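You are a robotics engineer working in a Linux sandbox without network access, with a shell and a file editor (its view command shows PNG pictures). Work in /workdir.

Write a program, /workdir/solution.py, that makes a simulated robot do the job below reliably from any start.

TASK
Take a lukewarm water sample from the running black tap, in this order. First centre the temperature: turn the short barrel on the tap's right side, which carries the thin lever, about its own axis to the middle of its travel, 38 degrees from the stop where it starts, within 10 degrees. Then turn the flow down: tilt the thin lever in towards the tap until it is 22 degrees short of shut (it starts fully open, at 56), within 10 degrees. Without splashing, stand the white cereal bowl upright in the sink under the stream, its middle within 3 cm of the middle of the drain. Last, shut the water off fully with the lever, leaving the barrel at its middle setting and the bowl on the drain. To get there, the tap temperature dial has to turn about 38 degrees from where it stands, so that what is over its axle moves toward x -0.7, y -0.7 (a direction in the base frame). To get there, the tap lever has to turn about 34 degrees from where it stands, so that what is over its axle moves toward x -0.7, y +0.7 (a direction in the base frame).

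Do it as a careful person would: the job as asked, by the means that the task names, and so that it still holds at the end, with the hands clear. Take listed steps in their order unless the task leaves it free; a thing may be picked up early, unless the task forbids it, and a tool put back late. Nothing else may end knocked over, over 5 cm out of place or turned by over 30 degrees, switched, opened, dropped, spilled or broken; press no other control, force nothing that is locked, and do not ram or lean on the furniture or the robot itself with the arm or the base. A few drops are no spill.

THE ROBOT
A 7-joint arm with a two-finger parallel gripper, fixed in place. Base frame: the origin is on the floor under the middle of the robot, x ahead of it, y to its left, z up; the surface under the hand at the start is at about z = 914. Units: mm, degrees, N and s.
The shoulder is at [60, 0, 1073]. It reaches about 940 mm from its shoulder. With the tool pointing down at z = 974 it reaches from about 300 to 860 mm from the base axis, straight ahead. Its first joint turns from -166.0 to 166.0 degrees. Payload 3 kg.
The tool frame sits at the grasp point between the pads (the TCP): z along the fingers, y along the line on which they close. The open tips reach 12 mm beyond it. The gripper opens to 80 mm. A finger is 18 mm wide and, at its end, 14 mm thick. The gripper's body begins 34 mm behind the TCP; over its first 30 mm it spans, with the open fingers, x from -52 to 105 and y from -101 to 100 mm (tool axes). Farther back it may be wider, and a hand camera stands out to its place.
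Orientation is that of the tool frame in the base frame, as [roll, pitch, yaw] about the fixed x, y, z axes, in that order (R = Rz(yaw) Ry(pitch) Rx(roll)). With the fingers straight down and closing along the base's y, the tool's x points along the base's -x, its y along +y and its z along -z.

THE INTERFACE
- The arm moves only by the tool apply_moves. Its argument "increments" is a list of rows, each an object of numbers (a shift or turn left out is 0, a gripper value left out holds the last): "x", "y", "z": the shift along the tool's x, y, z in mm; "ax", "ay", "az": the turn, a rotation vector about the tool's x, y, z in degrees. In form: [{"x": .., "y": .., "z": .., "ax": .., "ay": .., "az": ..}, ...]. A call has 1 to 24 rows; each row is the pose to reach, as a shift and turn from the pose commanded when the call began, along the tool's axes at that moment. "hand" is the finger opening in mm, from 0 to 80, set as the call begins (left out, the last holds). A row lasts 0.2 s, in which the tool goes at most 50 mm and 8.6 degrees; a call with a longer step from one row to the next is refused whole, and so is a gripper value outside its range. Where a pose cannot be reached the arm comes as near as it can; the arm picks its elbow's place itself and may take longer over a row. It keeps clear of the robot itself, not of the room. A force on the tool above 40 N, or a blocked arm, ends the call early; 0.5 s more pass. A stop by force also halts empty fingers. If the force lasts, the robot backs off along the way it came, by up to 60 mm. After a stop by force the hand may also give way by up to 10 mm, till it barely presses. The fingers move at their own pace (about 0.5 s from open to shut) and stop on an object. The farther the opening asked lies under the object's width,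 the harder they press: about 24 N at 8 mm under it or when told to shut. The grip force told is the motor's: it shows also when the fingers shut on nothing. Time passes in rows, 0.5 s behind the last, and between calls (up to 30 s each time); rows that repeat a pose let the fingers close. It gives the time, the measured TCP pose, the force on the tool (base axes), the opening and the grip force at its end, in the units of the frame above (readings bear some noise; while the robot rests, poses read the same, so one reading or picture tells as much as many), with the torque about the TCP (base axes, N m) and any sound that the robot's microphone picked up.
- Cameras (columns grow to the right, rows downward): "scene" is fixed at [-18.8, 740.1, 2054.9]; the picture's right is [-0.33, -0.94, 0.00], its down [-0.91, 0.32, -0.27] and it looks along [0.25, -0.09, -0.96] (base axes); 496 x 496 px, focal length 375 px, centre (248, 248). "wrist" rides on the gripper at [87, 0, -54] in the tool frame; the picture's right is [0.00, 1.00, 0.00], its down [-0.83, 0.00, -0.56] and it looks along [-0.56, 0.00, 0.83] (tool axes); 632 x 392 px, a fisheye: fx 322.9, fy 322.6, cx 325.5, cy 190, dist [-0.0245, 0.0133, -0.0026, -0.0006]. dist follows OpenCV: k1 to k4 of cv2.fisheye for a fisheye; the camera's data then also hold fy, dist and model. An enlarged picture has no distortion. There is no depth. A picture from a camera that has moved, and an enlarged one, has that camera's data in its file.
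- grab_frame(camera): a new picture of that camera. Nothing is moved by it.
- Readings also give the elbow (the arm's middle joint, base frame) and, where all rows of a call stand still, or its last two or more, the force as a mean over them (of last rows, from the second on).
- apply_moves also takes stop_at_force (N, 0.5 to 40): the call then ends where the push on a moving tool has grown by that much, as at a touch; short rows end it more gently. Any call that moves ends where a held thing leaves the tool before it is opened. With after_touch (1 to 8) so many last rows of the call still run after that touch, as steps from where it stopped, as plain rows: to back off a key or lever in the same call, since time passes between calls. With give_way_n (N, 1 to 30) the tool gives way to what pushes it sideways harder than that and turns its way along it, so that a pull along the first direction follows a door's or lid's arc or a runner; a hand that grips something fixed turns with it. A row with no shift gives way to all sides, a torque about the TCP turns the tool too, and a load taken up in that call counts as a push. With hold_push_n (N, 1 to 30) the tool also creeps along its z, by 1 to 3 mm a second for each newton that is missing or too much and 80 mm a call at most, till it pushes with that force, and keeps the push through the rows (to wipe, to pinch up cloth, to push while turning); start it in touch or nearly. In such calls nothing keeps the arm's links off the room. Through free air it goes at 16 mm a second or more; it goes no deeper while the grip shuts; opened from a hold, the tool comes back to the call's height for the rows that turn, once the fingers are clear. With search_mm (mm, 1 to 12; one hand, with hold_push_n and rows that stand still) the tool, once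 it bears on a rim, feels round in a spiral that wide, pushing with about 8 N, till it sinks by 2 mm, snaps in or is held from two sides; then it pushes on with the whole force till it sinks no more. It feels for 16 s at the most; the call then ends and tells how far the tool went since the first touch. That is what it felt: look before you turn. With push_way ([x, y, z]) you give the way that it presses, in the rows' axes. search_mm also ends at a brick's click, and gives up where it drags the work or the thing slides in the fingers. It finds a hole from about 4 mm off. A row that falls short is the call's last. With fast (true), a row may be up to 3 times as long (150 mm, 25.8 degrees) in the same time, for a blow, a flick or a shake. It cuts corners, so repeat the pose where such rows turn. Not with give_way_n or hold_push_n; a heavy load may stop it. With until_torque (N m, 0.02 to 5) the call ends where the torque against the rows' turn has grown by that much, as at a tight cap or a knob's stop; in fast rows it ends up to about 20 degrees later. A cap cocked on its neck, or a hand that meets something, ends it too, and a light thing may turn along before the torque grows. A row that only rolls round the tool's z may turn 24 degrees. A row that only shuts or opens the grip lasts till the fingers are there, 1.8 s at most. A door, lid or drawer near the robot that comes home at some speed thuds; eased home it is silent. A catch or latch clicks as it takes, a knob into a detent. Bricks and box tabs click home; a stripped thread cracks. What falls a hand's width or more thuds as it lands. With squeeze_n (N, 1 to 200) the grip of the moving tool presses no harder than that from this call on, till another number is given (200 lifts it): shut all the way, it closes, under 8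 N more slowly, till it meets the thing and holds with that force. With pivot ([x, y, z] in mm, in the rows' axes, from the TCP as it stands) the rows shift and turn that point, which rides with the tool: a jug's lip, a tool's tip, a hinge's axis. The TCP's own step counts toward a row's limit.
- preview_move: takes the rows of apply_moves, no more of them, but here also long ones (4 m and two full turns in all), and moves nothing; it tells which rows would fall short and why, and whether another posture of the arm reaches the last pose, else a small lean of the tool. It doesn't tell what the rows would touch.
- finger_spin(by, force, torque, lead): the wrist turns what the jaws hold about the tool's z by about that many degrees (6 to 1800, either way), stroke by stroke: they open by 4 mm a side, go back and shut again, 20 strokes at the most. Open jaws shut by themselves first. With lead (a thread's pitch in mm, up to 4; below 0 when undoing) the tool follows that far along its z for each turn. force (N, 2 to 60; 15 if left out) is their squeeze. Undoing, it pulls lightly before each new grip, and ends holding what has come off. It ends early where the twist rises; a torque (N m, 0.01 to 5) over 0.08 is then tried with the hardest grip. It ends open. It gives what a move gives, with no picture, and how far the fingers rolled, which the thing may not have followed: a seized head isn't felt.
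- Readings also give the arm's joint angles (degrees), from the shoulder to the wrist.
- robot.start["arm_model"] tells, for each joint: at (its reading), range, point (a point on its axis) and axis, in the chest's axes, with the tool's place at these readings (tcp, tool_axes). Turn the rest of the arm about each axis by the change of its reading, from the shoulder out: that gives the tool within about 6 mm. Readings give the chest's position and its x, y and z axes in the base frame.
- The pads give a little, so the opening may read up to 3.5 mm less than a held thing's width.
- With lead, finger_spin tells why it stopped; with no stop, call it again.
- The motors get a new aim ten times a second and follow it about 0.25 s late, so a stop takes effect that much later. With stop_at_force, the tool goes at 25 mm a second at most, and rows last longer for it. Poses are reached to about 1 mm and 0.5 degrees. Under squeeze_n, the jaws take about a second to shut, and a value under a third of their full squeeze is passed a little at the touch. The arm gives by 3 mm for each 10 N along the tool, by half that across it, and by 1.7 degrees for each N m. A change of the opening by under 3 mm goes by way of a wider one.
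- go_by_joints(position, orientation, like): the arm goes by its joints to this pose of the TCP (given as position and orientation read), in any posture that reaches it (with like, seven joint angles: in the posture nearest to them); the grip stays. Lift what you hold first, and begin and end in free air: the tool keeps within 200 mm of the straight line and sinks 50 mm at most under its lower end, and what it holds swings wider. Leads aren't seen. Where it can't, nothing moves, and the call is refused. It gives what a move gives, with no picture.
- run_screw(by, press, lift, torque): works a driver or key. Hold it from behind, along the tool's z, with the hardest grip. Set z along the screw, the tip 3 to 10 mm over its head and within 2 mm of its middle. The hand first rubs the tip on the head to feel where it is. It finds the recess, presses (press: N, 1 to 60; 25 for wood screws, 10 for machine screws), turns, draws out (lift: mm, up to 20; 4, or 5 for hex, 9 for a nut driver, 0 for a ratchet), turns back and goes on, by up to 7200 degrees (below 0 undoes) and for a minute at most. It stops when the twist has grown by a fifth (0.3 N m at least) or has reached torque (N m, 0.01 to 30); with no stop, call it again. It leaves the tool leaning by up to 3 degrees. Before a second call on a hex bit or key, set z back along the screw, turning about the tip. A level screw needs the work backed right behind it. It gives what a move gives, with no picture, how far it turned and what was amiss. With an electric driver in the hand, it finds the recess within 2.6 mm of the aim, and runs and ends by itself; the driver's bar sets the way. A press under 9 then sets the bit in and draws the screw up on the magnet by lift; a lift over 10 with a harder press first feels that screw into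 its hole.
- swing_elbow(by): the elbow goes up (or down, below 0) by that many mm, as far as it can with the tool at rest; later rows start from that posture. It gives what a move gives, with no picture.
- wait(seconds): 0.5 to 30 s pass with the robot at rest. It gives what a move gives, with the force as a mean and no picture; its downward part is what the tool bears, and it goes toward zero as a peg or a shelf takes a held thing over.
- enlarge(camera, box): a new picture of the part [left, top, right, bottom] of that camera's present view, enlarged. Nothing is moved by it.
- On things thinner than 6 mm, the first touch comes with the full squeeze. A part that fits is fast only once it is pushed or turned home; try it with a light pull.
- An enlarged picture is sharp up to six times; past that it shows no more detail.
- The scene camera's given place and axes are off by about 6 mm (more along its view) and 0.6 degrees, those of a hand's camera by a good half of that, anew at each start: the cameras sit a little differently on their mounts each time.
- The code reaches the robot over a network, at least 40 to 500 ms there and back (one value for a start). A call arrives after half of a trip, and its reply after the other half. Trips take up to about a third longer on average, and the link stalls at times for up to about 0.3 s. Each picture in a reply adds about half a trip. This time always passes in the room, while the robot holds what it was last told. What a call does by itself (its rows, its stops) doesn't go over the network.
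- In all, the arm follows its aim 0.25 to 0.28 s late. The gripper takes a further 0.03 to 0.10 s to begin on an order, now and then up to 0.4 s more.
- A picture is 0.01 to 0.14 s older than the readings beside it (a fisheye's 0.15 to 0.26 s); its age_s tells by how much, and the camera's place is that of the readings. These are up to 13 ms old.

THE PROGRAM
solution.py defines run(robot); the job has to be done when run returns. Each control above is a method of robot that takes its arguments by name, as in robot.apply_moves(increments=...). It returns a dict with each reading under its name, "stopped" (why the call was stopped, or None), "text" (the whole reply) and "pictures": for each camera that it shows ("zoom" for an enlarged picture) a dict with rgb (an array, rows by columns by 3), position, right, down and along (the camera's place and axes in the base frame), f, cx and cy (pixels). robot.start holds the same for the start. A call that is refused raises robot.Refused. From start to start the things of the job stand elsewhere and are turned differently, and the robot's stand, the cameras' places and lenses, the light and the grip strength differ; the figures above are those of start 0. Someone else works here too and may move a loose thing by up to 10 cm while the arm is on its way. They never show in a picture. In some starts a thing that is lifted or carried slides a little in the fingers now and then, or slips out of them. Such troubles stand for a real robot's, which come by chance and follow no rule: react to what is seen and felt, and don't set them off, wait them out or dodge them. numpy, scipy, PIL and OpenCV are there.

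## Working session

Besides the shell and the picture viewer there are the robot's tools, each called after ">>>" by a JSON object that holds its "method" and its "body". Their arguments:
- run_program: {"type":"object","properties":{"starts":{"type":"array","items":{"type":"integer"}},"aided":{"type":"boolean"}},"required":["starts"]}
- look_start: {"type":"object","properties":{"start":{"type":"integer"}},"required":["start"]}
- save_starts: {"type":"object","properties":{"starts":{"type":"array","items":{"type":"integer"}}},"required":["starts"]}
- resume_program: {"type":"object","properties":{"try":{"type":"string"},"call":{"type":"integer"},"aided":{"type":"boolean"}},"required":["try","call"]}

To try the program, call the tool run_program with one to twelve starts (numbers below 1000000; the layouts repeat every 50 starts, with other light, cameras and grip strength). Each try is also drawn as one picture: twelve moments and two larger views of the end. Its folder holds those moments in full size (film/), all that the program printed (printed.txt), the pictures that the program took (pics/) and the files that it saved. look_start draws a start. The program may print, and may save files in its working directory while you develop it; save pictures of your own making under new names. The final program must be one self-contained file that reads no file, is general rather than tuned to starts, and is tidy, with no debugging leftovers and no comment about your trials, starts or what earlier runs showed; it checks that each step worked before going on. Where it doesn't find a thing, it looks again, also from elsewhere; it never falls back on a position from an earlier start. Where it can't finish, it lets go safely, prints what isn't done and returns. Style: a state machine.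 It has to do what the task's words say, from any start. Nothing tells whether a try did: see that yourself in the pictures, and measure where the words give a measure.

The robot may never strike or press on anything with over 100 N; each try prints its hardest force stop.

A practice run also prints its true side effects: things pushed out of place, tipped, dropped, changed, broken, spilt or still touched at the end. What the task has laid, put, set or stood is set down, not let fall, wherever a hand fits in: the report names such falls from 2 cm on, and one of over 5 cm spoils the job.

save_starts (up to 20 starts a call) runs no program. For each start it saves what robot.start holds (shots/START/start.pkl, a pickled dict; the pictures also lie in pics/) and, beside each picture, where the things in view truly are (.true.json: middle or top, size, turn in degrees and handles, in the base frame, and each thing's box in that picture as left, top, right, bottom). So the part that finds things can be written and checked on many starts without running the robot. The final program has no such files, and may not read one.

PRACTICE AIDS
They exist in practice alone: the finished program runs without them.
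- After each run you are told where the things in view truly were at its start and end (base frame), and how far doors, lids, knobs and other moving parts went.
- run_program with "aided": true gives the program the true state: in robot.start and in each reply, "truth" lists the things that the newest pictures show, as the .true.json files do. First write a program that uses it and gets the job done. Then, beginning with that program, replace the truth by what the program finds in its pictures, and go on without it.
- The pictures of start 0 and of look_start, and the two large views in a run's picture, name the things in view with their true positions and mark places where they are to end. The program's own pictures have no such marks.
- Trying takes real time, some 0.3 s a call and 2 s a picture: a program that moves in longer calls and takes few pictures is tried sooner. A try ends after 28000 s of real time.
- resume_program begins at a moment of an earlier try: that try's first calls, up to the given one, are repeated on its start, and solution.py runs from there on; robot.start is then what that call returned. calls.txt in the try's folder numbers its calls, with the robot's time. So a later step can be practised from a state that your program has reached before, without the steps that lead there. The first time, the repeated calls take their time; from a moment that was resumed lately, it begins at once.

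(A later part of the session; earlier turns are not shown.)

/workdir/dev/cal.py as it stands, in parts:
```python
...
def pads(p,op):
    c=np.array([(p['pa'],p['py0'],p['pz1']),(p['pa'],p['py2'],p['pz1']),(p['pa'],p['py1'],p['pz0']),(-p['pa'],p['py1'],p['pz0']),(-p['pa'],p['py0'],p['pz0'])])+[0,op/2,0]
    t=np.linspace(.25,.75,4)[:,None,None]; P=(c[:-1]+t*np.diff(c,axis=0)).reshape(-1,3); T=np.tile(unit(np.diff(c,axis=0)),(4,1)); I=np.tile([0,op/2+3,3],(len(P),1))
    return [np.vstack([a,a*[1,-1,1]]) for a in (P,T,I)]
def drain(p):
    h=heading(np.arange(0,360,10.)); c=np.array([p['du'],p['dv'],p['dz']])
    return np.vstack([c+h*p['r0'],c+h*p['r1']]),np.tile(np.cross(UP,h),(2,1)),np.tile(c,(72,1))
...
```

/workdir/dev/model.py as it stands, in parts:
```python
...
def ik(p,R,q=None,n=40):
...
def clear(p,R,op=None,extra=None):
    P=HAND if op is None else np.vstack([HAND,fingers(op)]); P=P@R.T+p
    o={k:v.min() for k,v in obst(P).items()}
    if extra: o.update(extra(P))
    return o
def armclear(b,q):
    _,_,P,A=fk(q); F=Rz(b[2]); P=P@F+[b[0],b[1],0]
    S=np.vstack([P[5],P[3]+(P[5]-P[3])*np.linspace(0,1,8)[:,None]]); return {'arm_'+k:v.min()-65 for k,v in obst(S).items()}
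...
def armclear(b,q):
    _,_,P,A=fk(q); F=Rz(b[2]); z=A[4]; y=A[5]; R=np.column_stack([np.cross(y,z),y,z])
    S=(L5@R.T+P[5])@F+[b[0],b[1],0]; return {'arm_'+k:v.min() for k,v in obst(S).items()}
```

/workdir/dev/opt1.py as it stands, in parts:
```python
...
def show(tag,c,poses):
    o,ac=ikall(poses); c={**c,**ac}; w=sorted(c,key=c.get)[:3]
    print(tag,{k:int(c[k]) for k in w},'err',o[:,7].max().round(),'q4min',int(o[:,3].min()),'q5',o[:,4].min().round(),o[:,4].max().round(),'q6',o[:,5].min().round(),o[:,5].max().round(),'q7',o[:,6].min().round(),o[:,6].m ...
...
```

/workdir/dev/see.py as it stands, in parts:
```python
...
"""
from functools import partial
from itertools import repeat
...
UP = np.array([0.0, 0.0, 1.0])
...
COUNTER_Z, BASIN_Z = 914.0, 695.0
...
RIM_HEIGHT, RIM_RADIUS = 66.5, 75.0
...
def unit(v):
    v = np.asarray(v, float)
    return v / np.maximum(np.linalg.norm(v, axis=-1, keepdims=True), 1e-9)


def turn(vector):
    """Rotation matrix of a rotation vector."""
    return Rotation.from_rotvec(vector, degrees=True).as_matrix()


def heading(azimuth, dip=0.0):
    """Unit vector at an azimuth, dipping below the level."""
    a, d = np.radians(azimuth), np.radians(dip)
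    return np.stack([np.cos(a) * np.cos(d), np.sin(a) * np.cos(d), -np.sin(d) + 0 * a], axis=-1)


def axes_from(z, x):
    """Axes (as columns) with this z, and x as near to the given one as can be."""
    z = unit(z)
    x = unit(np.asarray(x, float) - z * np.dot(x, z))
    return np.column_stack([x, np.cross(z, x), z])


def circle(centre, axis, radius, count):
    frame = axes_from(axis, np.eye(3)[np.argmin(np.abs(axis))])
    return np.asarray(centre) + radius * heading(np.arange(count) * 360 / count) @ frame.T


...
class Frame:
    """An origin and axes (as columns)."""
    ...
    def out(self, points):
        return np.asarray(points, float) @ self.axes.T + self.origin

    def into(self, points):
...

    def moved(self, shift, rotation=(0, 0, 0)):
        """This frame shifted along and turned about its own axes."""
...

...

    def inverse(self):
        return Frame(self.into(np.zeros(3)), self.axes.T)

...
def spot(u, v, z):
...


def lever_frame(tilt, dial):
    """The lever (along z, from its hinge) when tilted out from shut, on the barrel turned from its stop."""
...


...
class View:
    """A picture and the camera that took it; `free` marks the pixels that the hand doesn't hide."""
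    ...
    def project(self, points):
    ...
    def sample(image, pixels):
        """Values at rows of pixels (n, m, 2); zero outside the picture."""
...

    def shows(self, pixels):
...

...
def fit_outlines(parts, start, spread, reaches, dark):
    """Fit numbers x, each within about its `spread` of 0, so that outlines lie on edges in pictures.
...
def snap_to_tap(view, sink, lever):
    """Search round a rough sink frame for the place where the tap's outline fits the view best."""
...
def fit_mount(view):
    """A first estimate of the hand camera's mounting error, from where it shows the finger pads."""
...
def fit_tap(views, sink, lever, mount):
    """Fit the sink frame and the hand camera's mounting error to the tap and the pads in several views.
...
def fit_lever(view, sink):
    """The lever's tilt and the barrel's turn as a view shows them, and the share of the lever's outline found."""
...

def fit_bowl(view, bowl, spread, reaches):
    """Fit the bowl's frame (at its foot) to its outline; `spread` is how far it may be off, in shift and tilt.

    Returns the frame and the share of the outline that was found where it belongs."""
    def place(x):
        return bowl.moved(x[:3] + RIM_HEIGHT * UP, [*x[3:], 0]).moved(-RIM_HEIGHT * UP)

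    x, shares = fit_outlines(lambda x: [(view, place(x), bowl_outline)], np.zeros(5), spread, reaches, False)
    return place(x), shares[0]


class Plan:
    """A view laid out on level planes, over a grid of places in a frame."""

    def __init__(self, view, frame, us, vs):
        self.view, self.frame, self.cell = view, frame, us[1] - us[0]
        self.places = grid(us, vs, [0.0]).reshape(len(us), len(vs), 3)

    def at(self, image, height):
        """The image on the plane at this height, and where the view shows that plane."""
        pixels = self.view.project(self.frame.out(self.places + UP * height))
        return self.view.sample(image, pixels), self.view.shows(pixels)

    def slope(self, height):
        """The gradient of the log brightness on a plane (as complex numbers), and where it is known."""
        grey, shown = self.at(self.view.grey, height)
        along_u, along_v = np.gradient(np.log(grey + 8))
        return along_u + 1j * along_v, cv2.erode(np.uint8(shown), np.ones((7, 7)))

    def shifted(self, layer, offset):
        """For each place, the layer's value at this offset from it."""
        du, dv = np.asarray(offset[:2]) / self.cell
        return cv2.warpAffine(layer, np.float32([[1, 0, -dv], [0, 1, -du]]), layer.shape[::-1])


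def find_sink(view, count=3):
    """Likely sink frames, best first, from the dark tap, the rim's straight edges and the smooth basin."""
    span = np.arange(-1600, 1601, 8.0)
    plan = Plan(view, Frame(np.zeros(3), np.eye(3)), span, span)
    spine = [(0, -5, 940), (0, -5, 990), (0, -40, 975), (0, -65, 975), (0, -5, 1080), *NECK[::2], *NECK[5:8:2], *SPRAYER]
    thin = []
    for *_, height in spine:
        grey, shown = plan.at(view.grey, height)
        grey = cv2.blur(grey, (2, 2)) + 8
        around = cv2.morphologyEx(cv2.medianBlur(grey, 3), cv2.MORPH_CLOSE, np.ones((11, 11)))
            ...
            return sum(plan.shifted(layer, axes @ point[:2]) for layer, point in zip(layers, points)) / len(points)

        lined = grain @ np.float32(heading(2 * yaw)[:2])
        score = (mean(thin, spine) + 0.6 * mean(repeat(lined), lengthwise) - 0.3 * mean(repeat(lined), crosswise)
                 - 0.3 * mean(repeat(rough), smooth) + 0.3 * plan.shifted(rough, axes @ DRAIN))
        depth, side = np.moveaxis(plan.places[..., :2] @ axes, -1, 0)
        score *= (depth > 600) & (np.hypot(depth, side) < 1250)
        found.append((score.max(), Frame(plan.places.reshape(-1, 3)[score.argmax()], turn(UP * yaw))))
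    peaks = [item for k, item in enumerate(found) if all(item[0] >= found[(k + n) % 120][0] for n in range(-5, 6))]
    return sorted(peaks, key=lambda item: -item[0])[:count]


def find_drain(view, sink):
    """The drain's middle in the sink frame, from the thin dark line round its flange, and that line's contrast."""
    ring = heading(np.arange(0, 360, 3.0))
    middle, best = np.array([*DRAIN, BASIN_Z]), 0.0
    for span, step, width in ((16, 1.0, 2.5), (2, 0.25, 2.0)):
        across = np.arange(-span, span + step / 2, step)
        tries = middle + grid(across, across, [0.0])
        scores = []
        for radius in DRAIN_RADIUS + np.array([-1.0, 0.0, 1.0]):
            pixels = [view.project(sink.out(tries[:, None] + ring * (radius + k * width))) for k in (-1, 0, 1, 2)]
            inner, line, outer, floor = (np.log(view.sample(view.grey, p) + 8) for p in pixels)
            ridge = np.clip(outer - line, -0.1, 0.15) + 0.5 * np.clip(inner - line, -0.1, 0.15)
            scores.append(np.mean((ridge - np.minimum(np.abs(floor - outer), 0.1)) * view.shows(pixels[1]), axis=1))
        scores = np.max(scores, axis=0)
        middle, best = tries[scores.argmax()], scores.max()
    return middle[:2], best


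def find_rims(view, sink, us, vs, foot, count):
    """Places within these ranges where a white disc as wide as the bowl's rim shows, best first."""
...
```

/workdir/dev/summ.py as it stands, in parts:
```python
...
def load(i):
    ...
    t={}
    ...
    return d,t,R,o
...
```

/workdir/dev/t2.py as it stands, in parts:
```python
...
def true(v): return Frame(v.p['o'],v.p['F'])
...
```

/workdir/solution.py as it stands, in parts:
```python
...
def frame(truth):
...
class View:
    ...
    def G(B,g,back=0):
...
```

```bash
cd /workdir; python3 - <<'E'
s=open('dev/see.py').read()
a=s.index('def fit_bowl'); b=s.index('class Plan')
s=s[:a]+'''def fit_bowl(view, sink, guesses, spread):
    """The bowl's frame (at its foot, in the sink frame) that fits a view best, or None if no guess leads to it.

    `spread` is how far a guess may be off, in shift (3) and tilt (2)."""
    def place(x):
        return guess.moved(x[:3] + RIM_HEIGHT * UP, [*x[3:], 0]).moved(-RIM_HEIGHT * UP)

    best, bowl = 0.62, None
    for guess in guesses:
        scale = view.focal[0] / np.linalg.norm(sink.out(guess.origin) - view.camera.origin)
        reaches = np.round(np.geomspace(np.clip(spread[0] * scale, 3, 30), 2, 6))
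        x, (share,) = fit_outlines(lambda x: [(view, sink @ place(x), bowl_outline)],
                                   np.zeros(5), spread, reaches, False)
        if share > best and is_plain(view, sink @ place(x)):
            best, bowl = share, place(x)
        if best > 0.85:
            break
    return bowl


def is_plain(view, bowl):
    """Whether the bowl's mouth shows an even, light surface, unlike the counter or the drain."""
    mouth = np.vstack([circle(UP * RIM_HEIGHT, UP, radius, 60) for radius in (52, 58, 64)])
    pixels = view.project(bowl.out(mouth)).reshape(3, 60, 2)
    shown = view.shows(pixels)
    white = view.sample(view.rgb.min(axis=2), pixels) + 8
    steps = np.abs(np.log(white / np.roll(white, 1, axis=1)))
    return shown.sum() > 60 and np.median(steps[shown]) < 0.04 and np.median(white[shown]) > np.median(
        view.rgb.min(axis=2))


'''+s[b:]
open('dev/see.py','w').write(s)
E
cat > dev/act.py <<'E'


class Trouble(Exception):
    """A step went otherwise than planned; the text says how."""


class Arm:
    """Moves the tool along straight lines.  `aim` is the pose last commanded and `pose` the one measured."""

    def __init__(self, robot):
        self.robot = robot
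        self.read(robot.start)
        self.aim = self.pose

    def read(self, reply):
        self.pose = Frame(reply["position"], Rotation.from_euler("xyz", reply["orientation"], degrees=True).as_matrix())
        self.opening = reply["opening"]

    def go(self, *poses, step=40, rest=0, **options):
        """Go through the poses and rest for some rows.  Returns whether a touch that was asked for ended it."""
        rows = [self.aim]
        for pose in poses:
            start = rows[-1]
            shift, rotation = start.gap(pose)
            count = int(max(np.linalg.norm(shift) / step, np.linalg.norm(rotation) / 7)) + 1
            rows += [start.moved(shift * k / count, rotation * k / count) for k in range(1, count + 1)]
        rows = rows[1:] + rows[-1:] * rest
        for first in range(0, len(rows), 24):
            part = rows[first:first + 24]
            increments = [dict(zip(("x", "y", "z", "ax", "ay", "az"), np.concatenate(self.aim.gap(row)).tolist()))
                          for row in part]
            reply = self.robot.apply_moves(increments=increments, **options)
            self.read(reply)
            miss, twist = map(np.linalg.norm, self.pose.gap(part[-1]))
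            self.aim = self.pose if reply["stopped"] or miss > 2.5 or twist > 1.5 else part[-1]
            if reply["stopped"] and "stop_at_force" in options and "force" in reply["stopped"]:
                return True
            if reply["stopped"] or miss > 15 or twist > 8:
                raise Trouble(reply["stopped"] or "the arm fell short of its aim")
        return False

    def grip(self, opening, **options):
        self.go(rest=4 if opening == 0 else 3, hand=opening, **options)

    def back_off(self, distance, **options):
        self.go(self.aim.moved(-distance * UP), **options)


def pointing(place, azimuth, dip):
    """A tool pose with the hand camera on its lower side."""
    return Frame(place, axes_from(heading(azimuth, dip), -UP))


def limited(vector, most):
    return vector * min(1.0, most / max(np.linalg.norm(vector), 1e-9))


def levelling(axis):
    """The rotation vector that turns an axis upright."""
    return unit(np.cross(axis, UP)) * np.degrees(np.arccos(np.clip(axis[2], -1, 1)))


def lever_grip(tilt, dial):
    """The tool's pose for holding the lever near its end, so that it can tilt between the pads."""
    way = heading(30, 48)
    across = unit(np.cross(way, lever_frame(OPEN_TILT, dial).axes[:, 2]))
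    x = np.cross(across, way)
    return Frame(lever_frame(tilt, dial).out(49 * UP), axes_from(way, -x * np.sign(x[1])))


def rim_grip(bowl, side):
    """The tool's pose for holding the bowl's rim at the azimuth `side`; it follows a tilted bowl only partly."""
    tilt = -levelling(bowl.axes[:, 2])
    exact = turn(tilt) @ turn(UP * side)
    return Frame(bowl.origin + exact @ RIM_GRIP.origin, turn(limited(tilt, MOST_LEAN)) @ turn(UP * side) @ RIM_GRIP.axes)


def tilted(frame, angles):
    """The frame itself, then copies of it tilted by these angles in several directions."""
    return [frame] + [frame.moved([0, 0, 0], way * angle) for angle in angles for way in heading(np.arange(0, 360, 60))]


OPEN_TILT, LOW_TILT, MIDDLE_DIAL = 56.0, 22.0, 38.0
TILT_LAG = 5.0
MOST_LEAN = 8.0
RIM_GRIP = Frame([68.5, 0, 51], axes_from(heading(180, 72), [0, 1, 0]) @ turn([0, 8, 0]))
FIRST_AXIS = np.array([60.0, 0.0, 0.0])

# Tool poses in the sink frame, and the areas (u range, v range, height) where the bowl can stand.
OVERVIEW = pointing((-420, -300, 1230), 35, 68)
HUB = pointing((-300, -250, 1150), 25, 62)
LEVER_VIEWS = pointing((-200, -140, 1050), 22, 56), pointing((-260, -210, 1070), 28, 60)
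SEARCH_VIEWS = (pointing((-300, -480, 1230), -20, 85), pointing((-300, -720, 1230), -10, 88),
                pointing((-300, -150, 1150), 30, 88))
COUNTER, BASIN = ((-520, 0), (-900, -400), COUNTER_Z), ((-420, -100), (-330, 330), BASIN_Z)


class Job:
    """The state machine.  Each state is a method that does one step, checks it and returns the next state."""

    TRIES = 6

    def __init__(self, robot):
        self.robot, self.arm = robot, Arm(robot)
        self.sink, self.mount = None, np.zeros(6)
        self.lever, self.drain, self.bowl, self.held = np.array([OPEN_TILT, 0.0]), None, None, None
        self.visits = Counter()
        self.undone = ["centre the temperature", "turn the flow down", "stand the bowl on the drain",
                       "shut the water off"]

    def run(self):
        state = self.find_sink
        while state:
            self.visits[state] += 1
            if self.visits[state] > self.TRIES:
                return self.give_up()
            print("Step:", state.__name__)
            try:
                state = state()
            except (Trouble, self.robot.Refused) as trouble:
                print("Trouble:", trouble)
                state = self.recover(state)
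        print("Done.")

    # States

    def find_sink(self):
        """Find the sink roughly; each further try looks from another place close to the robot."""
        tries = self.visits[self.find_sink]
        if tries > 1:
            x, y, _ = self.robot.start["position"] - FIRST_AXIS
            azimuth = np.degrees(np.arctan2(y, x)) + (0, 35, -35)[(tries - 2) % 3]
            self.arm.go(pointing(FIRST_AXIS + 350 * heading(azimuth) + 1300 * UP, azimuth, 70), rest=2, hand=80)
        for camera in ("scene", "wrist"):
            score, sink = find_sink(self.look(camera))
            if score > 0.9:
                self.sink = sink
                return self.measure_tap
        raise Trouble("the sink isn't in sight")

    def measure_tap(self):
        """Pin down the sink frame and the hand camera's mounting from three views of the tap."""
        self.go(OVERVIEW, rest=2, hand=80)
        self.mount = fit_mount(self.look())
        views = [self.look()]
        sink, score = snap_to_tap(views[0], self.sink, self.lever)
        if score < 0.6:
            raise Trouble("the tap isn't where the first look put it")
        for pose in (lever_grip(*self.lever).moved(-150 * UP), LEVER_VIEWS[0], None):
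            sink, mount, share = fit_tap(views, sink, self.lever, self.mount)
            if share < 0.55:
                raise Trouble("the views of the tap disagree")
            self.sink, self.mount = sink, mount
            if pose:
                self.go(pose, rest=2)
                views.append(self.look())
        return self.centre_dial

    def centre_dial(self):
        tilt, dial = self.read_lever()
        if abs(dial - MIDDLE_DIAL) > 5:
            self.work_lever(tilt, MIDDLE_DIAL)
            return self.centre_dial
        self.finished("centre the temperature")
        return self.lower_flow

    def lower_flow(self):
        tilt, dial = self.read_lever()
        if abs(tilt - LOW_TILT) > 5 or abs(dial - MIDDLE_DIAL) > 7:
            self.work_lever(LOW_TILT + TILT_LAG * np.sign(LOW_TILT - tilt), MIDDLE_DIAL)
            return self.lower_flow
        self.finished("turn the flow down")
        return self.find_drain

    def find_drain(self):
        """Measure the drain with the hand turned as it will be when it sets the bowl down."""
        tries = self.visits[self.find_drain] - 1
        self.enter_basin(self.carrying(spot(-235, -10 - 15 * tries, 780 + 10 * tries)), hand=80)
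        self.drain, contrast = find_drain(self.look(), self.sink)
        if contrast < 0.012:
            raise Trouble("the drain isn't in sight")
        return self.find_bowl

    def find_bowl(self):
        """Look for the bowl with the scene camera, then with the hand camera from above counter and basin."""
        poses = SEARCH_VIEWS if self.visits[self.find_bowl] % 3 == 0 else (None, *SEARCH_VIEWS)
        for pose in poses:
            if pose:
                self.withdraw()
                self.go(pose, rest=2, hand=80)
            view = self.look("wrist" if pose else "scene")
            self.bowl = self.search(view, *COUNTER) or self.search(view, *BASIN)
            if self.bowl:
                return self.reach_bowl
        raise Trouble("the bowl isn't in sight")

    def reach_bowl(self):
        """Hover over the bowl and see where it is now."""
        u, v, z = self.bowl.origin
        if in_basin(self.bowl):
            self.enter_basin(self.carrying(spot(min(u, -235), v, 830)), hand=40)
        else:
            if self.tool().origin[1] > -400:
                self.withdraw()
            hover = rim_grip(spot(u, v, z + 175), self.side_at(self.bowl))
            self.go(self.tool_raised_to(hover.origin[2]), hover, rest=2, hand=40)
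        foot = BASIN_Z if in_basin(self.bowl) else COUNTER_Z
        self.bowl = self.search(self.look(), (u - 130, u + 130), (v - 130, v + 130), foot)
        return self.pick_bowl if self.bowl else self.find_bowl

    def pick_bowl(self):
        """Come down on the rim, making sure on the way that the bowl is still there, and lift it."""
        side = self.side_at(self.bowl)
        spread = [10, 10, 5, 8, 8] if in_basin(self.bowl) else [10, 10, 1, 1, 1]
        self.go(rim_grip(self.bowl, side).moved(-55 * UP), rest=2, hand=40)
        bowl = fit_bowl(self.look(), self.sink, [self.bowl], spread)
        if bowl is None:
            return self.reach_bowl
        grip = rim_grip(bowl, side)
        self.go(grip.moved(-40 * UP), step=15)
        if self.go(grip, step=8, stop_at_force=8):
            raise Trouble("a finger met the bowl")
        self.arm.grip(0, squeeze_n=200)
        if not self.holds_something():
            raise Trouble("the fingers shut on nothing")
        self.bowl, self.held = bowl, RIM_GRIP.inverse()
        self.go(self.tool_raised_to(self.tool().origin[2] + 30), step=10, rest=2)
        self.check_hold()
        return self.carry_bowl

    def carry_bowl(self):
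        """Carry the bowl low, clear of what stands along the wall, and down into the basin beside the stream."""
        bowl = self.tool() @ self.held
        if not in_basin(bowl):
            u, v, _ = bowl.origin
            self.go(self.carrying(spot(min(u, -330), v, 950)), self.carrying(spot(-310, -270, 950)), step=25, rest=1)
            self.check_hold()
            self.go(self.carrying(spot(-270, -110, 840)), self.carrying(spot(-265, self.drain[1], 780)), step=25, rest=1)
            self.check_hold()
        return self.set_bowl

    def set_bowl(self):
        """Lower the bowl's foot into the drain; where it lands on the lip, feel for the hole close by."""
        self.go(self.carrying(spot(*self.drain, BASIN_Z + 20)), step=25, rest=2)
        self.check_hold()
        for shift in ([0, 0], *5 * heading(np.array([0, 180, 90, 270]))[:, :2], [0, 0]):
            above = self.carrying(spot(*self.drain + shift, BASIN_Z + 10))
            self.go(self.tool_raised_to(above.origin[2]), above, step=10)
            touched = self.go(self.carrying(spot(*self.drain + shift, BASIN_Z - 22)), step=4, stop_at_force=4)
            if not touched or (self.tool() @ self.held).origin[2] < BASIN_Z - 2.5:
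                break
        self.bowl = self.tool() @ self.held
        self.let_go()
        return self.check_bowl

    def check_bowl(self):
        self.enter_basin(self.carrying(spot(-230, self.drain[1], 820)))
        self.bowl = fit_bowl(self.look(), self.sink, tilted(spot(*self.drain, BASIN_Z - 8), [18]), [12, 12, 5, 12, 12])
        if self.bowl is None:
            return self.find_bowl
        offset = np.linalg.norm(self.bowl.out(UP * RIM_HEIGHT / 2)[:2] - self.drain)
        print(f"The bowl is {offset:.0f} mm off the drain and leans {self.bowl.tilt():.0f} degrees.")
        if offset > 15 or self.bowl.tilt() > 7:
            return self.pick_bowl
        self.finished("stand the bowl on the drain")
        return self.shut_off

    def shut_off(self):
        """Push the lever against its stop, and see that it stays there with the barrel still centred."""
        self.withdraw()
        at_stop = self.work_lever(-14, MIDDLE_DIAL, stop_at_force=14)
        tilt, dial = self.read_lever()
        if not at_stop or tilt > 4 or abs(dial - MIDDLE_DIAL) > 7:
            return self.shut_off
        self.finished("shut the water off")
        self.go(HUB)
        return None

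    # Trouble

    def recover(self, state):
        """Get clear after trouble in a state, and choose where to go on."""
        if state in (self.find_sink, self.measure_tap):
            return self.find_sink
        try:
            if self.held and self.holds_something():
                self.go(self.tool_raised_to(self.tool().origin[2] + 15), step=10)
                return self.carry_bowl
            self.let_go()
        except (Trouble, self.robot.Refused) as trouble:
            print("Trouble:", trouble)
        if state in (self.reach_bowl, self.pick_bowl, self.carry_bowl, self.set_bowl):
            return self.find_bowl
        return state

    def give_up(self):
        try:
            if self.held and self.holds_something():
                self.go(self.tool_raised_to(BASIN_Z), step=5, stop_at_force=4)
            if self.sink:
                self.let_go()
                self.withdraw()
        except (Trouble, self.robot.Refused) as trouble:
            print("Trouble:", trouble)
        print("Not done:", "; ".join(self.undone))

    def finished(self, step):
        self.undone = [other for other in self.undone if other != step]

    # Looking

    def look(self, camera="wrist"):
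        picture = self.robot.grab_frame(camera=camera)["pictures"][camera]
        return View(picture, self.arm.pose, self.arm.opening, self.mount) if camera == "wrist" else View(picture)

    def read_lever(self):
        for pose in LEVER_VIEWS:
            self.go(pose, rest=2, hand=80)
            lever, share = fit_lever(self.look(), self.sink)
            if share > 0.7:
                print(f"The lever is at {lever[0]:.1f} and the barrel at {lever[1]:.1f} degrees.")
                self.lever = lever
                return lever
        raise Trouble("the lever can't be made out")

    def search(self, view, us, vs, foot):
        rims = find_rims(view, self.sink, us, vs, foot, 3)
        if foot == COUNTER_Z:
            return fit_bowl(view, self.sink, rims, [8, 8, 1, 1, 1])
        return fit_bowl(view, self.sink, rims + [guess for rim in rims[:1] for guess in tilted(rim, [18])[1:]],
                        [12, 12, 5, 12, 12])

    def holds_something(self):
        return 5 < self.arm.opening < 22

    def check_hold(self):
        """Make sure that the bowl is still in the hand, and see how it sits there now."""
        if not self.holds_something():
            raise Trouble("the bowl has left the fingers")
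        tool = self.tool()
        guesses = [frame @ self.held for frame in tilted(tool, [10, 22])]
        bowl = fit_bowl(self.look(), self.sink, guesses, [10, 10, 10, 10, 10])
        if bowl:
            self.held = tool.inverse() @ bowl

    # Moving

    def go(self, *poses, **options):
        return self.arm.go(*(self.sink @ pose for pose in poses), **options)

    def tool(self):
        return self.sink.inverse() @ self.arm.pose

    def tool_raised_to(self, height):
        aim = self.sink.inverse() @ self.arm.aim
        return Frame([*aim.origin[:2], height], aim.axes)

    def basin_mouth(self):
        return self.carrying(spot(-255, -120, 920))

    def enter_basin(self, pose, **options):
        ways = [pose]
        if not in_basin(self.tool()):
            if self.tool().origin[1] < -300:
                self.withdraw()
            ways.insert(0, self.basin_mouth())
        self.go(*ways, rest=2, **options)

    def withdraw(self):
        """Bring the empty hand up out of the basin or off the counter, to where all ways meet."""
        tool = self.tool()
        if in_basin(tool):
            self.go(self.basin_mouth(), HUB)
        else:
            self.go(self.tool_raised_to(max(tool.origin[2], 1140 if tool.origin[1] < -400 else 0)), HUB)

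    def let_go(self):
        self.held = None
        self.arm.grip(max(36, min(self.arm.opening, 80)))
        self.arm.back_off(50)

    def work_lever(self, tilt, dial, **options):
        """Grip the lever, lead it along its arc to these angles and let go.  Returns whether it met its stop."""
        start = np.maximum(self.lever, 0)
        grip = lever_grip(*start)
        self.go(grip.moved(-120 * UP), grip.moved(-45 * UP), hand=30)
        if self.go(grip, step=10, stop_at_force=8):
            raise Trouble("a finger met the tap")
        self.arm.grip(0, squeeze_n=15)
        if not self.holds_something():
            raise Trouble("the fingers missed the lever")
        at_stop = self.go(*(lever_grip(*angles) for angles in np.linspace(start, (tilt, dial), 13)[1:]), **options)
        self.arm.grip(30)
        self.arm.back_off(120)
        return at_stop

    def side_at(self, bowl):
        """Where on the rim to hold a bowl at this place: at the front, as far as the arm has room to fold."""
        axis = self.sink.into(FIRST_AXIS)
        if bowl.origin[1] > -380:
            u, v, _ = bowl.origin - axis
            return np.clip(132 + np.degrees(np.arctan2(v, u)), 156, 180)
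        for side in range(180, 0, -5):
            wrist = rim_grip(spot(*bowl.origin), side).out(-210 * UP)
            if np.linalg.norm((wrist - axis)[:2]) > 350:
                break
        return side

    def carrying(self, place):
        """The tool's pose that puts the bowl's foot at this place, as upright as the arm's room allows."""
        held = self.held or RIM_GRIP.inverse()
        axes = turn(UP * self.side_at(place)) @ RIM_GRIP.axes
        axes = turn(limited(levelling(axes @ held.axes[:, 2]), MOST_LEAN)) @ axes
        return Frame(place.origin - axes @ held.origin, axes)


def in_basin(frame):
    return frame.origin[2] < COUNTER_Z - 10


def run(robot):
    Job(robot).run()
E
python3 - <<'E'
s=open('/workdir/dev/see.py').read()
s=s.replace('from functools import partial','from collections import Counter\nfrom functools import partial')
s=s.replace('''    def inverse(self):''','''    def gap(self, other):
        """The shift and turn, in this frame's axes, that lead to another frame."""
        return self.into(other.origin), Rotation.from_matrix(self.axes.T @ other.axes).as_rotvec(degrees=True)

    def inverse(self):''')
s=s.replace('''def find_sink(view, count=3):
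    """Likely sink frames, best first, from the dark tap, the rim's straight edges and the smooth basin."""''','''def find_sink(view):
    """A score and the rough sink frame, from the dark tap, the rim's straight edges and the smooth basin."""''')
a=s.index('    peaks = [item for k'); b=s.index('def find_drain')
s=s[:a]+'    return max(found, key=lambda item: item[0])\n\n\n'+s[b:]
open('/workdir/dev/see.py','w').write(s)
E
cat > dev/dbg.py <<'E'


# ---- practice-only logging ----
import pickle, builtins
np.set_printoptions(precision=1, suppress=True, linewidth=200)
class Spy:
    def __init__(s, r):
        s.r, s.start, s.Refused, s.n, s.job, s.true, s.last = r, r.start, r.Refused, 0, None, {}, r.start
        s.see(r.start); s.T = None
        if 'sink' in s.true:
            F = turn(UP * (s.true['sink']['yaw'] + 90)); s.T = Frame(np.array([*s.true['sink']['top'][:2], 0]) + F @ [265, 0, 0], F)
    def see(s, rep): s.true.update({x['name']: x for x in rep.get('truth', [])})
    def apply_moves(s, **k):
        rep = s.last = s.r.apply_moves(**k); j = s.job; S = j.sink or spot(0, 0, 0)
        print('    mv t%.1f' % rep['time'], len(k['increments']), {a: b for a, b in k.items() if a != 'increments'}, S.into(rep['position']), 'F', np.array(rep['contact_force']) @ S.axes,
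              'T', np.array(rep['wrist_torque']) @ S.axes * 100, 'op', rep['opening'], 'q', np.round(rep['joint angles']).astype(int).tolist(), rep['stopped'] or '', [v for a, v in rep.items() if 'sound' in a or 'hear' in a] or '')
        return rep
    def grab_frame(s, camera):
        rep = s.r.grab_frame(camera=camera); s.see(rep); j = s.job; s.n += 1; p = dict(rep['pictures'][camera])
        p.update(p=j.arm.pose.origin, R=j.arm.pose.axes, opening=j.arm.opening, true=dict(s.true), mount=j.mount, sink=j.sink and (j.sink.origin, j.sink.axes), drain=j.drain,
                 held=j.held and (j.held.origin, j.held.axes), bowl=j.bowl and (j.bowl.origin, j.bowl.axes), step=s.step)
        if s.T: p.update(o=s.T.origin, F=s.T.axes)
        pickle.dump(p, open('w%02d.pkl' % s.n, 'wb'))
        t = ''
        if s.T and j.sink:
            b = s.true.get('cereal bowl'); t = ('TRUE', [s.true[n]['now'] for n in ('tap lever', 'tap temperature dial') if n in s.true], b and (j.sink.into(b['centre']), b['tilt']), 'cereal bowl' in [x['name'] for x in rep['truth']])
        print('    pic', s.n, camera, *t)
        return rep
def _wrap(name, show):
    f = globals()[name]
    def g(*a, **k):
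        r = f(*a, **k); print('      ', name, show(r)); return r
    globals()[name] = g
def run(robot):
    spy = Spy(robot); spy.step = ''
    def pr(*a):
        if a[0] == 'Step:': spy.step = a[1]
        builtins.print(*a)
    globals()['print'] = pr
    rel = lambda f: np.r_[spy.T.gap(f)[0], spy.T.gap(f)[1][2]] if spy.T else f.origin
    shares = []
    fo = fit_outlines
    def fo2(*a):
        r = fo(*a); shares.append(round(float(r[1][0]), 2)); return r
    globals()['fit_outlines'] = fo2
    def take():
        r = shares[:]; shares.clear(); return r
    _wrap('find_sink', lambda r: (round(float(r[0]), 2), rel(r[1])))
    _wrap('snap_to_tap', lambda r: (rel(r[0]), round(float(r[1]), 2), max(take())))
    _wrap('fit_tap', lambda r: (rel(r[0]), r[1], round(float(r[2]), 2), take() and ''))
    _wrap('fit_lever', lambda r: (r[0], take()))
    _wrap('find_drain', lambda r: (r[0], round(float(r[1]), 3)))
    _wrap('fit_bowl', lambda r: (r and (r.out(34 * UP), 'foot', r.origin, 'lean', r.axes[:2, 2] * 57.3), take()))
    spy.job = Job(spy); spy.job.run()
E
cat > dev/build.sh <<'E'
#!/bin/bash
cd /workdir
if [ "$1" = final ]; then cat dev/see.py dev/act.py > solution.py; else cat dev/see.py dev/act.py dev/dbg.py > solution.py; fi
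python3 -c "import ast;ast.parse(open('solution.py').read())" && wc -l solution.py
E
chmod +x dev/build.sh; dev/build.sh; grep -h -i "stop" runs/01[2-6]*/printed.txt | sort | uniq -c | sort -rn | head
cat > dev/t12.py <<'E'
import sys; sys.path.insert(0,'dev'); sys.path.insert(0,'.')
import model as M, numpy as np, types
from summ import load
src=open('dev/see.py').read()+open('dev/act.py').read(); S=types.ModuleType('S'); exec(src,S.__dict__)
from scipy.spatial.transform import Rotation
for i in [int(a) for a in sys.argv[1:]] or range(36):
    d,t,F,o=load(i); j=S.Job(types.SimpleNamespace(start=d)); j.sink=S.Frame(o,F); j.drain=S.DRAIN; sp=S.spot
    b=[*j.sink.into([0,0,0])[:2],t['sink']['yaw']+90]; u,v,_=j.sink.into(t['cereal bowl']['centre']); B=sp(u,v,914); side=j.side_at(B); G=S.lever_grip; U=S.UP
    way=dict(start=j.tool(),A=S.OVERVIEW,cal=G(56,0).moved(-150*U),L0=S.LEVER_VIEWS[0],L1=S.LEVER_VIEWS[1],L0b=S.LEVER_VIEWS[0],mouth=j.basin_mouth(),dr=j.carrying(sp(-235,-10,780)),m2=j.basin_mouth(),hub=S.HUB,hov=S.rim_grip(sp(u,v,1089),side),pre=S.rim_grip(B,side).moved(-55*U),grip=S.rim_grip(B,side),
      c1=j.carrying(sp(min(u,-330),v,950)),c2=j.carrying(sp(-310,-270,950)),c3=j.carrying(sp(-270,-110,840)),c4=j.carrying(sp(-265,-4,780)),c5=j.carrying(sp(-165,-4,715)),c6=j.carrying(sp(-165,-4,685)),ck=j.carrying(sp(-230,-4,820)),m3=j.basin_mouth(),hub2=S.HUB,s0=S.SEARCH_VIEWS[0],h3=S.HUB,s1=S.SEARCH_VIEWS[1],h4=S.HUB,s2=S.SEARCH_VIEWS[2])
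    q=np.array(d['joint angles']); prev=way['start']; bad={}
    for n,p in way.items():
        sh,ro=prev.gap(p)
        for k in (.33,.67,1):
            f=prev.moved(sh*k,ro*k); w=j.sink@f; q,e=M.ik(w.origin,w.axes,q,15); c={**M.clear(f.origin,f.axes,40),**M.armclear(b,q)}; m=min(c,key=c.get)
            if e>2 or c[m]<22 or q[5]<10 or q[3]>145 or not -190<q[6]<110: bad[n]=f'e{e:.0f} {m}{c[m]:.0f} q4={q[3]:.0f} q6={q[5]:.0f}'
        prev=p
    print(i,'side',side,bad)
E
python3 dev/t12.py
```

```text
944 solution.py
      5 STOP stopped in row 4: the force on the tool changed by as much as was asked; the commanded pose now lies on the row's line, as far along as the tool got
      4 STOP stopped in row 6: the force on the tool changed by as much as was asked; the commanded pose now lies on the row's line, as far along as the tool got
      3 STOP stopped in row 5: the force on the tool changed by as much as was asked; the commanded pose now lies on the row's line, as far along as the tool got
      2 STOP stopped in row 3: the arm was blocked; the commanded pose is now the measured one
      2 STOP stopped in row 12: the force on the tool changed by as much as was asked; the commanded pose now lies on the row's line, as far along as the tool got
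      1 STOP stopped in row 9: the force on the tool changed by as much as was asked; the commanded pose now lies on the row's line, as far along as the tool got
      1 STOP stopped in row 8: the force on the tool changed by as much as was asked; the commanded pose now lies on the row's line, as far along as the tool got
      1 STOP stopped in row 7: the force on the tool changed by as much as was asked; the commanded pose now lies on the row's line, as far along as the tool got
      1 STOP stopped in row 4: the arm was blocked; the commanded pose is now the measured one
      1 STOP stopped in row 4: the arm was blocked (forearm on something outside); the commanded pose is now the measured one
0 side 180 {'pre': 'e0 counter76 q4=159 q6=25', 'grip': 'e0 counter24 q4=158 q6=15', 'c1': 'e0 counter60 q4=157 q6=22', 'c2': 'e0 counter60 q4=152 q6=36', 'c3': 'e0 counter18 q4=113 q6=42', 'c4': 'e0 counter9 q4=96 q6=42', 'c5': 'e0 stream7 q4=67 q6=49', 'c6': 'e0 arm_counter2 q4=64 q6=47', 'ck': 'e0 stream15 q4=83 q6=47'}
1 side 75 {'pre': 'e0 counter76 q4=154 q6=65', 'grip': 'e0 counter24 q4=160 q6=56', 'c1': 'e0 counter60 q4=157 q6=62', 'c2': 'e0 counter83 q4=145 q6=48', 'c3': 'e0 counter18 q4=126 q6=38', 'c4': 'e0 counter9 q4=111 q6=36', 'c5': 'e0 stream7 q4=89 q6=39', 'c6': 'e0 stream7 q4=87 q6=37', 'ck': 'e0 stream15 q4=100 q6=39'}
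2 side 140 {'pre': 'e0 counter76 q4=157 q6=59', 'grip': 'e0 counter24 q4=161 q6=49', 'c1': 'e0 counter60 q4=158 q6=62', 'c2': 'e0 counter72 q4=148 q6=54', 'c3': 'e0 counter16 q4=111 q6=45', 'c4': 'e0 counter9 q4=83 q6=52', 'c5': 'e0 stream5 q4=64 q6=52', 'c6': 'e0 stream5 q4=61 q6=51', 'ck': 'e0 stream14 q4=76 q6=53'}
3 side 180 {'hov': 'e0 shelf130 q4=147 q6=48', 'pre': 'e0 counter76 q4=162 q6=26', 'grip': 'e0 counter24 q4=161 q6=15', 'c1': 'e0 counter60 q4=160 q6=41', 'c2': 'e0 counter66 q4=154 q6=47', 'c3': 'e0 counter16 q4=124 q6=39', 'c4': 'e0 counter9 q4=107 q6=38', 'c5': 'e0 stream7 q4=84 q6=41', 'c6': 'e0 stream6 q4=82 q6=39', 'ck': 'e0 stream15 q4=97 q6=41'}
4 side 120 {'pre': 'e0 counter76 q4=155 q6=63', 'grip': 'e0 counter24 q4=160 q6=53', 'c1': 'e0 counter60 q4=158 q6=59', 'c2': 'e0 counter73 q4=146 q6=53', 'c3': 'e0 counter16 q4=113 q6=42', 'c4': 'e0 counter9 q4=87 q6=48', 'c5': 'e0 stream5 q4=65 q6=49', 'c6': 'e0 stream5 q4=62 q6=48', 'ck': 'e0 stream14 q4=78 q6=50'}
5 side 70 {'pre': 'e0 counter76 q4=152 q6=74', 'grip': 'e0 counter24 q4=159 q6=65', 'c1': 'e0 counter60 q4=157 q6=72', 'c2': 'e0 counter60 q4=150 q6=67', 'c3': 'e0 counter16 q4=106 q6=46', 'c4': 'e0 counter9 q4=77 q6=53', 'c5': 'e0 stream5 q4=49 q6=57', 'c6': 'e0 arm_counter3 q4=45 q6=57', 'ck': 'e0 stream14 q4=66 q6=56'}
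6 side 180 {'c1': 'e0 counter60 q4=150 q6=22', 'c2': 'e0 counter61 q4=155 q6=32', 'c4': 'e0 counter12 q4=111 q6=36', 'c5': 'e0 stream7 q4=87 q6=40', 'c6': 'e0 stream7 q4=85 q6=38', 'ck': 'e0 stream17 q4=100 q6=40'}
7 side 180 {'c1': 'e0 counter60 q4=159 q6=22', 'c2': 'e0 counter62 q4=155 q6=35', 'c3': 'e0 counter19 q4=122 q6=39', 'c4': 'e0 counter10 q4=106 q6=38', 'c5': 'e0 stream7 q4=82 q6=42', 'c6': 'e0 stream7 q4=80 q6=40', 'ck': 'e0 stream16 q4=95 q6=42'}
8 side 180 {'hov': 'e0 shelf70 q4=145 q6=52', 'pre': 'e0 counter76 q4=160 q6=32', 'grip': 'e0 counter24 q4=160 q6=21', 'c1': 'e0 counter60 q4=158 q6=57', 'c2': 'e0 counter72 q4=149 q6=52', 'c3': 'e0 counter16 q4=116 q6=41', 'c4': 'e0 counter9 q4=92 q6=46', 'c5': 'e0 stream5 q4=72 q6=46', 'c6': 'e0 stream5 q4=70 q6=45', 'ck': 'e0 stream14 q4=83 q6=48'}
9 side 75 {'pre': 'e0 counter76 q4=154 q6=67', 'grip': 'e0 counter24 q4=160 q6=58', 'c1': 'e0 counter60 q4=158 q6=64', 'c2': 'e0 counter72 q4=152 q6=55', 'c3': 'e0 counter16 q4=124 q6=39', 'c4': 'e0 counter9 q4=107 q6=38', 'c5': 'e0 stream7 q4=84 q6=41', 'c6': 'e0 stream6 q4=82 q6=39', 'ck': 'e0 stream15 q4=97 q6=41'}
10 side 180 {'c1': 'e0 counter60 q4=146 q6=23', 'c2': 'e0 counter83 q4=151 q6=37', 'c3': 'e0 counter51 q4=147 q6=36', 'c4': 'e0 counter18 q4=122 q6=32', 'c5': 'e0 stream8 q4=100 q6=34', 'c6': 'e0 stream8 q4=98 q6=32', 'ck': 'e0 stream18 q4=112 q6=35'}
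11 side 155 {'pre': 'e0 counter76 q4=158 q6=54', 'grip': 'e0 counter24 q4=161 q6=44', 'c1': 'e0 counter60 q4=158 q6=53', 'c2': 'e0 counter60 q4=152 q6=51', 'c3': 'e0 counter16 q4=106 q6=46', 'c4': 'e0 counter9 q4=77 q6=53', 'c5': 'e0 stream5 q4=49 q6=57', 'c6': 'e0 arm_counter3 q4=45 q6=57', 'ck': 'e0 stream14 q4=66 q6=56'}
12 side 175 {'hov': 'e0 shelf104 q4=147 q6=58', 'pre': 'e0 counter76 q4=161 q6=38', 'grip': 'e0 counter24 q4=162 q6=27', 'c1': 'e0 counter60 q4=158 q6=56', 'c2': 'e0 counter60 q4=152 q6=54', 'c3': 'e0 counter16 q4=106 q6=46', 'c4': 'e0 counter9 q4=77 q6=53', 'c5': 'e0 stream5 q4=49 q6=57', 'c6': 'e0 arm_counter3 q4=45 q6=57', 'ck': 'e0 stream14 q4=66 q6=56'}
13 side 140 {'pre': 'e0 counter76 q4=157 q6=53', 'grip': 'e0 counter24 q4=160 q6=43', 'c1': 'e0 counter60 q4=158 q6=54', 'c2': 'e0 counter69 q4=147 q6=51', 'c3': 'e0 counter16 q4=113 q6=42', 'c4': 'e0 counter9 q4=87 q6=48', 'c5': 'e0 stream5 q4=65 q6=49', 'c6': 'e0 stream5 q4=62 q6=48', 'ck': 'e0 stream14 q4=78 q6=50'}
14 side 65 {'pre': 'e0 counter76 q4=153 q6=74', 'grip': 'e0 counter24 q4=160 q6=65', 'c1': 'e0 counter60 q4=157 q6=72', 'c2': 'e0 counter77 q4=148 q6=59', 'c3': 'e0 counter16 q4=121 q6=39', 'c4': 'e0 counter9 q4=100 q6=42', 'c5': 'e0 stream5 q4=79 q6=43', 'c6': 'e0 stream5 q4=77 q6=41', 'ck': 'e0 stream14 q4=91 q6=43'}
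15 side 105 {'pre': 'e0 counter76 q4=154 q6=69', 'grip': 'e0 counter24 q4=160 q6=59', 'c1': 'e0 counter60 q4=157 q6=66', 'c2': 'e0 counter67 q4=148 q6=56', 'c3': 'e0 counter16 q4=111 q6=45', 'c4': 'e0 counter9 q4=83 q6=52', 'c5': 'e0 stream5 q4=64 q6=52', 'c6': 'e0 stream5 q4=61 q6=51', 'ck': 'e0 stream14 q4=76 q6=53'}
16 side 125 {'pre': 'e0 counter76 q4=155 q6=67', 'grip': 'e0 counter24 q4=160 q6=58', 'c1': 'e0 counter60 q4=158 q6=64', 'c2': 'e0 counter75 q4=147 q6=54', 'c3': 'e0 counter16 q4=111 q6=45', 'c4': 'e0 counter9 q4=83 q6=52', 'c5': 'e0 stream5 q4=64 q6=52', 'c6': 'e0 stream5 q4=61 q6=51', 'ck': 'e0 stream14 q4=76 q6=53'}
17 side 180 {'hov': 'e0 shelf190 q4=146 q6=48', 'pre': 'e0 counter76 q4=161 q6=26', 'grip': 'e0 counter24 q4=161 q6=15', 'c1': 'e0 counter60 q4=159 q6=22', 'c2': 'e0 counter63 q4=149 q6=38', 'c3': 'e0 counter18 q4=113 q6=42', 'c4': 'e0 counter9 q4=96 q6=42', 'c5': 'e0 stream7 q4=67 q6=49', 'c6': 'e0 arm_counter2 q4=64 q6=47', 'ck': 'e0 stream15 q4=83 q6=47'}
18 side 155 {'hov': 'e0 shelf58 q4=146 q6=64', 'pre': 'e0 counter76 q4=160 q6=44', 'grip': 'e0 counter24 q4=162 q6=34', 'c1': 'e0 counter60 q4=157 q6=65', 'c2': 'e0 counter64 q4=149 q6=56', 'c3': 'e0 counter16 q4=111 q6=45', 'c4': 'e0 counter9 q4=83 q6=52', 'c5': 'e0 stream5 q4=64 q6=52', 'c6': 'e0 stream5 q4=61 q6=51', 'ck': 'e0 stream14 q4=76 q6=53'}
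19 side 140 {'pre': 'e0 counter76 q4=156 q6=56', 'grip': 'e0 counter24 q4=160 q6=45', 'c1': 'e0 counter60 q4=158 q6=57', 'c2': 'e0 counter82 q4=147 q6=49', 'c3': 'e0 counter16 q4=124 q6=38', 'c4': 'e0 counter9 q4=104 q6=40', 'c5': 'e0 stream5 q4=85 q6=40', 'c6': 'e0 stream5 q4=83 q6=39', 'ck': 'e0 stream14 q4=96 q6=42'}
20 side 155 {'start': 'e0 shelf178 q4=145 q6=77', 'A': 'e0 shelf214 q4=146 q6=69', 'hov': 'e0 shelf112 q4=146 q6=65', 'pre': 'e0 counter76 q4=160 q6=46', 'grip': 'e0 counter24 q4=162 q6=36', 'c1': 'e0 counter60 q4=157 q6=57', 'c2': 'e0 counter82 q4=147 q6=49', 'c3': 'e0 counter16 q4=124 q6=38', 'c4': 'e0 counter9 q4=104 q6=40', 'c5': 'e0 stream5 q4=85 q6=40', 'c6': 'e0 stream5 q4=83 q6=39', 'ck': 'e0 stream14 q4=96 q6=42'}
21 side 105 {'pre': 'e0 counter76 q4=156 q6=58', 'grip': 'e0 counter24 q4=160 q6=48', 'c1': 'e0 counter60 q4=158 q6=54', 'c2': 'e0 counter60 q4=153 q6=52', 'c3': 'e0 counter16 q4=116 q6=41', 'c4': 'e0 counter9 q4=92 q6=46', 'c5': 'e0 stream5 q4=72 q6=46', 'c6': 'e0 stream5 q4=70 q6=45', 'ck': 'e0 stream14 q4=83 q6=48'}
22 side 120 {'pre': 'e0 counter76 q4=157 q6=57', 'grip': 'e0 counter24 q4=161 q6=47', 'c1': 'e0 counter60 q4=158 q6=53', 'c2': 'e0 counter82 q4=151 q6=50', 'c3': 'e0 counter16 q4=124 q6=39', 'c4': 'e0 counter9 q4=107 q6=38', 'c5': 'e0 stream7 q4=84 q6=41', 'c6': 'e0 stream6 q4=82 q6=39', 'ck': 'e0 stream15 q4=97 q6=41'}
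23 side 105 {'pre': 'e0 counter76 q4=156 q6=57', 'grip': 'e0 counter24 q4=160 q6=47', 'c1': 'e0 counter60 q4=158 q6=53', 'c2': 'e0 counter69 q4=153 q6=51', 'c3': 'e0 counter16 q4=124 q6=39', 'c4': 'e0 counter9 q4=107 q6=38', 'c5': 'e0 stream7 q4=84 q6=41', 'c6': 'e0 stream6 q4=82 q6=39', 'ck': 'e0 stream15 q4=97 q6=41'}
24 side 140 {'pre': 'e0 counter76 q4=156 q6=58', 'grip': 'e0 counter24 q4=160 q6=48', 'c1': 'e0 counter60 q4=159 q6=62', 'c2': 'e0 counter70 q4=148 q6=54', 'c3': 'e0 counter16 q4=111 q6=45', 'c4': 'e0 counter9 q4=83 q6=52', 'c5': 'e0 stream5 q4=64 q6=52', 'c6': 'e0 stream5 q4=61 q6=51', 'ck': 'e0 stream14 q4=76 q6=53'}
25 side 180 {'c2': 'e0 counter60 q4=156 q6=31', 'c4': 'e0 counter12 q4=111 q6=36', 'c5': 'e0 stream7 q4=87 q6=40', 'c6': 'e0 stream7 q4=85 q6=38', 'ck': 'e0 stream17 q4=100 q6=40'}
26 side 135 {'hov': 'e0 shelf166 q4=147 q6=59', 'pre': 'e0 counter76 q4=161 q6=39', 'grip': 'e0 counter24 q4=162 q6=28', 'c1': 'e0 counter60 q4=160 q6=35', 'c2': 'e0 counter61 q4=157 q6=45', 'c3': 'e0 counter16 q4=124 q6=39', 'c4': 'e0 counter9 q4=107 q6=38', 'c5': 'e0 stream7 q4=84 q6=41', 'c6': 'e0 stream6 q4=82 q6=39', 'ck': 'e0 stream15 q4=97 q6=41'}
27 side 180 {'start': 'e0 counter224 q4=145 q6=78', 'c1': 'e0 counter60 q4=151 q6=22', 'c2': 'e0 counter61 q4=155 q6=33', 'c3': 'e0 counter22 q4=123 q6=39', 'c4': 'e0 counter11 q4=109 q6=37', 'c5': 'e0 stream7 q4=85 q6=41', 'c6': 'e0 stream7 q4=83 q6=39', 'ck': 'e0 stream16 q4=98 q6=40'}
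28 side 150 {'hov': 'e0 shelf119 q4=145 q6=68', 'pre': 'e0 counter76 q4=159 q6=49', 'grip': 'e0 counter24 q4=161 q6=39', 'c1': 'e0 counter60 q4=159 q6=56', 'c2': 'e0 counter74 q4=149 q6=51', 'c3': 'e0 counter16 q4=116 q6=41', 'c4': 'e0 counter9 q4=92 q6=46', 'c5': 'e0 stream5 q4=72 q6=46', 'c6': 'e0 stream5 q4=70 q6=45', 'ck': 'e0 stream14 q4=83 q6=48'}
29 side 150 {'pre': 'e0 counter76 q4=158 q6=48', 'grip': 'e0 counter24 q4=160 q6=38', 'c1': 'e0 counter60 q4=159 q6=53', 'c2': 'e0 counter71 q4=147 q6=50', 'c3': 'e0 counter16 q4=113 q6=42', 'c4': 'e0 counter9 q4=87 q6=48', 'c5': 'e0 stream5 q4=65 q6=49', 'c6': 'e0 stream5 q4=62 q6=48', 'ck': 'e0 stream14 q4=78 q6=50'}
30 side 160 {'hov': 'e0 shelf74 q4=146 q6=66', 'pre': 'e0 counter76 q4=160 q6=46', 'grip': 'e0 counter24 q4=162 q6=36', 'c1': 'e0 counter60 q4=157 q6=64', 'c2': 'e0 counter69 q4=148 q6=55', 'c3': 'e0 counter16 q4=111 q6=45', 'c4': 'e0 counter9 q4=83 q6=52', 'c5': 'e0 stream5 q4=64 q6=52', 'c6': 'e0 stream5 q4=61 q6=51', 'ck': 'e0 stream14 q4=76 q6=53'}
31 side 165 {'hov': 'e0 shelf176 q4=145 q6=64', 'pre': 'e0 counter76 q4=159 q6=45', 'grip': 'e0 counter24 q4=160 q6=35', 'c1': 'e0 counter60 q4=160 q6=41', 'c2': 'e0 counter60 q4=153 q6=43', 'c3': 'e0 counter16 q4=109 q6=43', 'c4': 'e0 counter9 q4=86 q6=47', 'c5': 'e0 stream6 q4=56 q6=53', 'c6': 'e0 arm_counter2 q4=52 q6=53', 'ck': 'e0 stream14 q4=74 q6=50'}
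32 side 170 {'hov': 'e0 shelf94 q4=147 q6=58', 'pre': 'e0 counter76 q4=161 q6=38', 'grip': 'e0 counter24 q4=162 q6=27', 'c1': 'e0 counter60 q4=157 q6=57', 'c2': 'e0 counter82 q4=147 q6=49', 'c3': 'e0 counter16 q4=124 q6=38', 'c4': 'e0 counter9 q4=104 q6=40', 'c5': 'e0 stream5 q4=85 q6=40', 'c6': 'e0 stream5 q4=83 q6=39', 'ck': 'e0 stream14 q4=96 q6=42'}
33 side 180 {'c1': 'e0 counter60 q4=160 q6=36', 'c2': 'e0 counter60 q4=151 q6=45', 'c3': 'e0 counter16 q4=113 q6=42', 'c4': 'e0 counter9 q4=93 q6=43', 'c5': 'e0 stream6 q4=65 q6=49', 'c6': 'e0 arm_counter2 q4=62 q6=48', 'ck': 'e0 stream15 q4=81 q6=48'}
34 side 180 {'c1': 'e0 counter60 q4=148 q6=23', 'c2': 'e0 counter60 q4=155 q6=32', 'c3': 'e0 counter22 q4=123 q6=39', 'c4': 'e0 counter11 q4=109 q6=37', 'c5': 'e0 stream7 q4=85 q6=41', 'c6': 'e0 stream7 q4=83 q6=39', 'ck': 'e0 stream16 q4=98 q6=40'}
35 side 105 {'pre': 'e0 counter76 q4=153 q6=71', 'grip': 'e0 counter24 q4=160 q6=61', 'c1': 'e0 counter60 q4=157 q6=68', 'c2': 'e0 counter75 q4=147 q6=56', 'c3': 'e0 counter16 q4=116 q6=41', 'c4': 'e0 counter9 q4=92 q6=46', 'c5': 'e0 stream5 q4=72 q6=46', 'c6': 'e0 stream5 q4=70 q6=45', 'ck': 'e0 stream14 q4=83 q6=48'}/workdir/dev/model.py:23: RuntimeWarning: divide by zero encountered in scalar divide
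  dq=Ji@e+(np.eye(7)-Ji@J)@g*(it<n-6); dq*=min(1,.3/abs(dq).max()); q=np.clip(q+np.degrees(dq),RG[:,0],RG[:,1])
```

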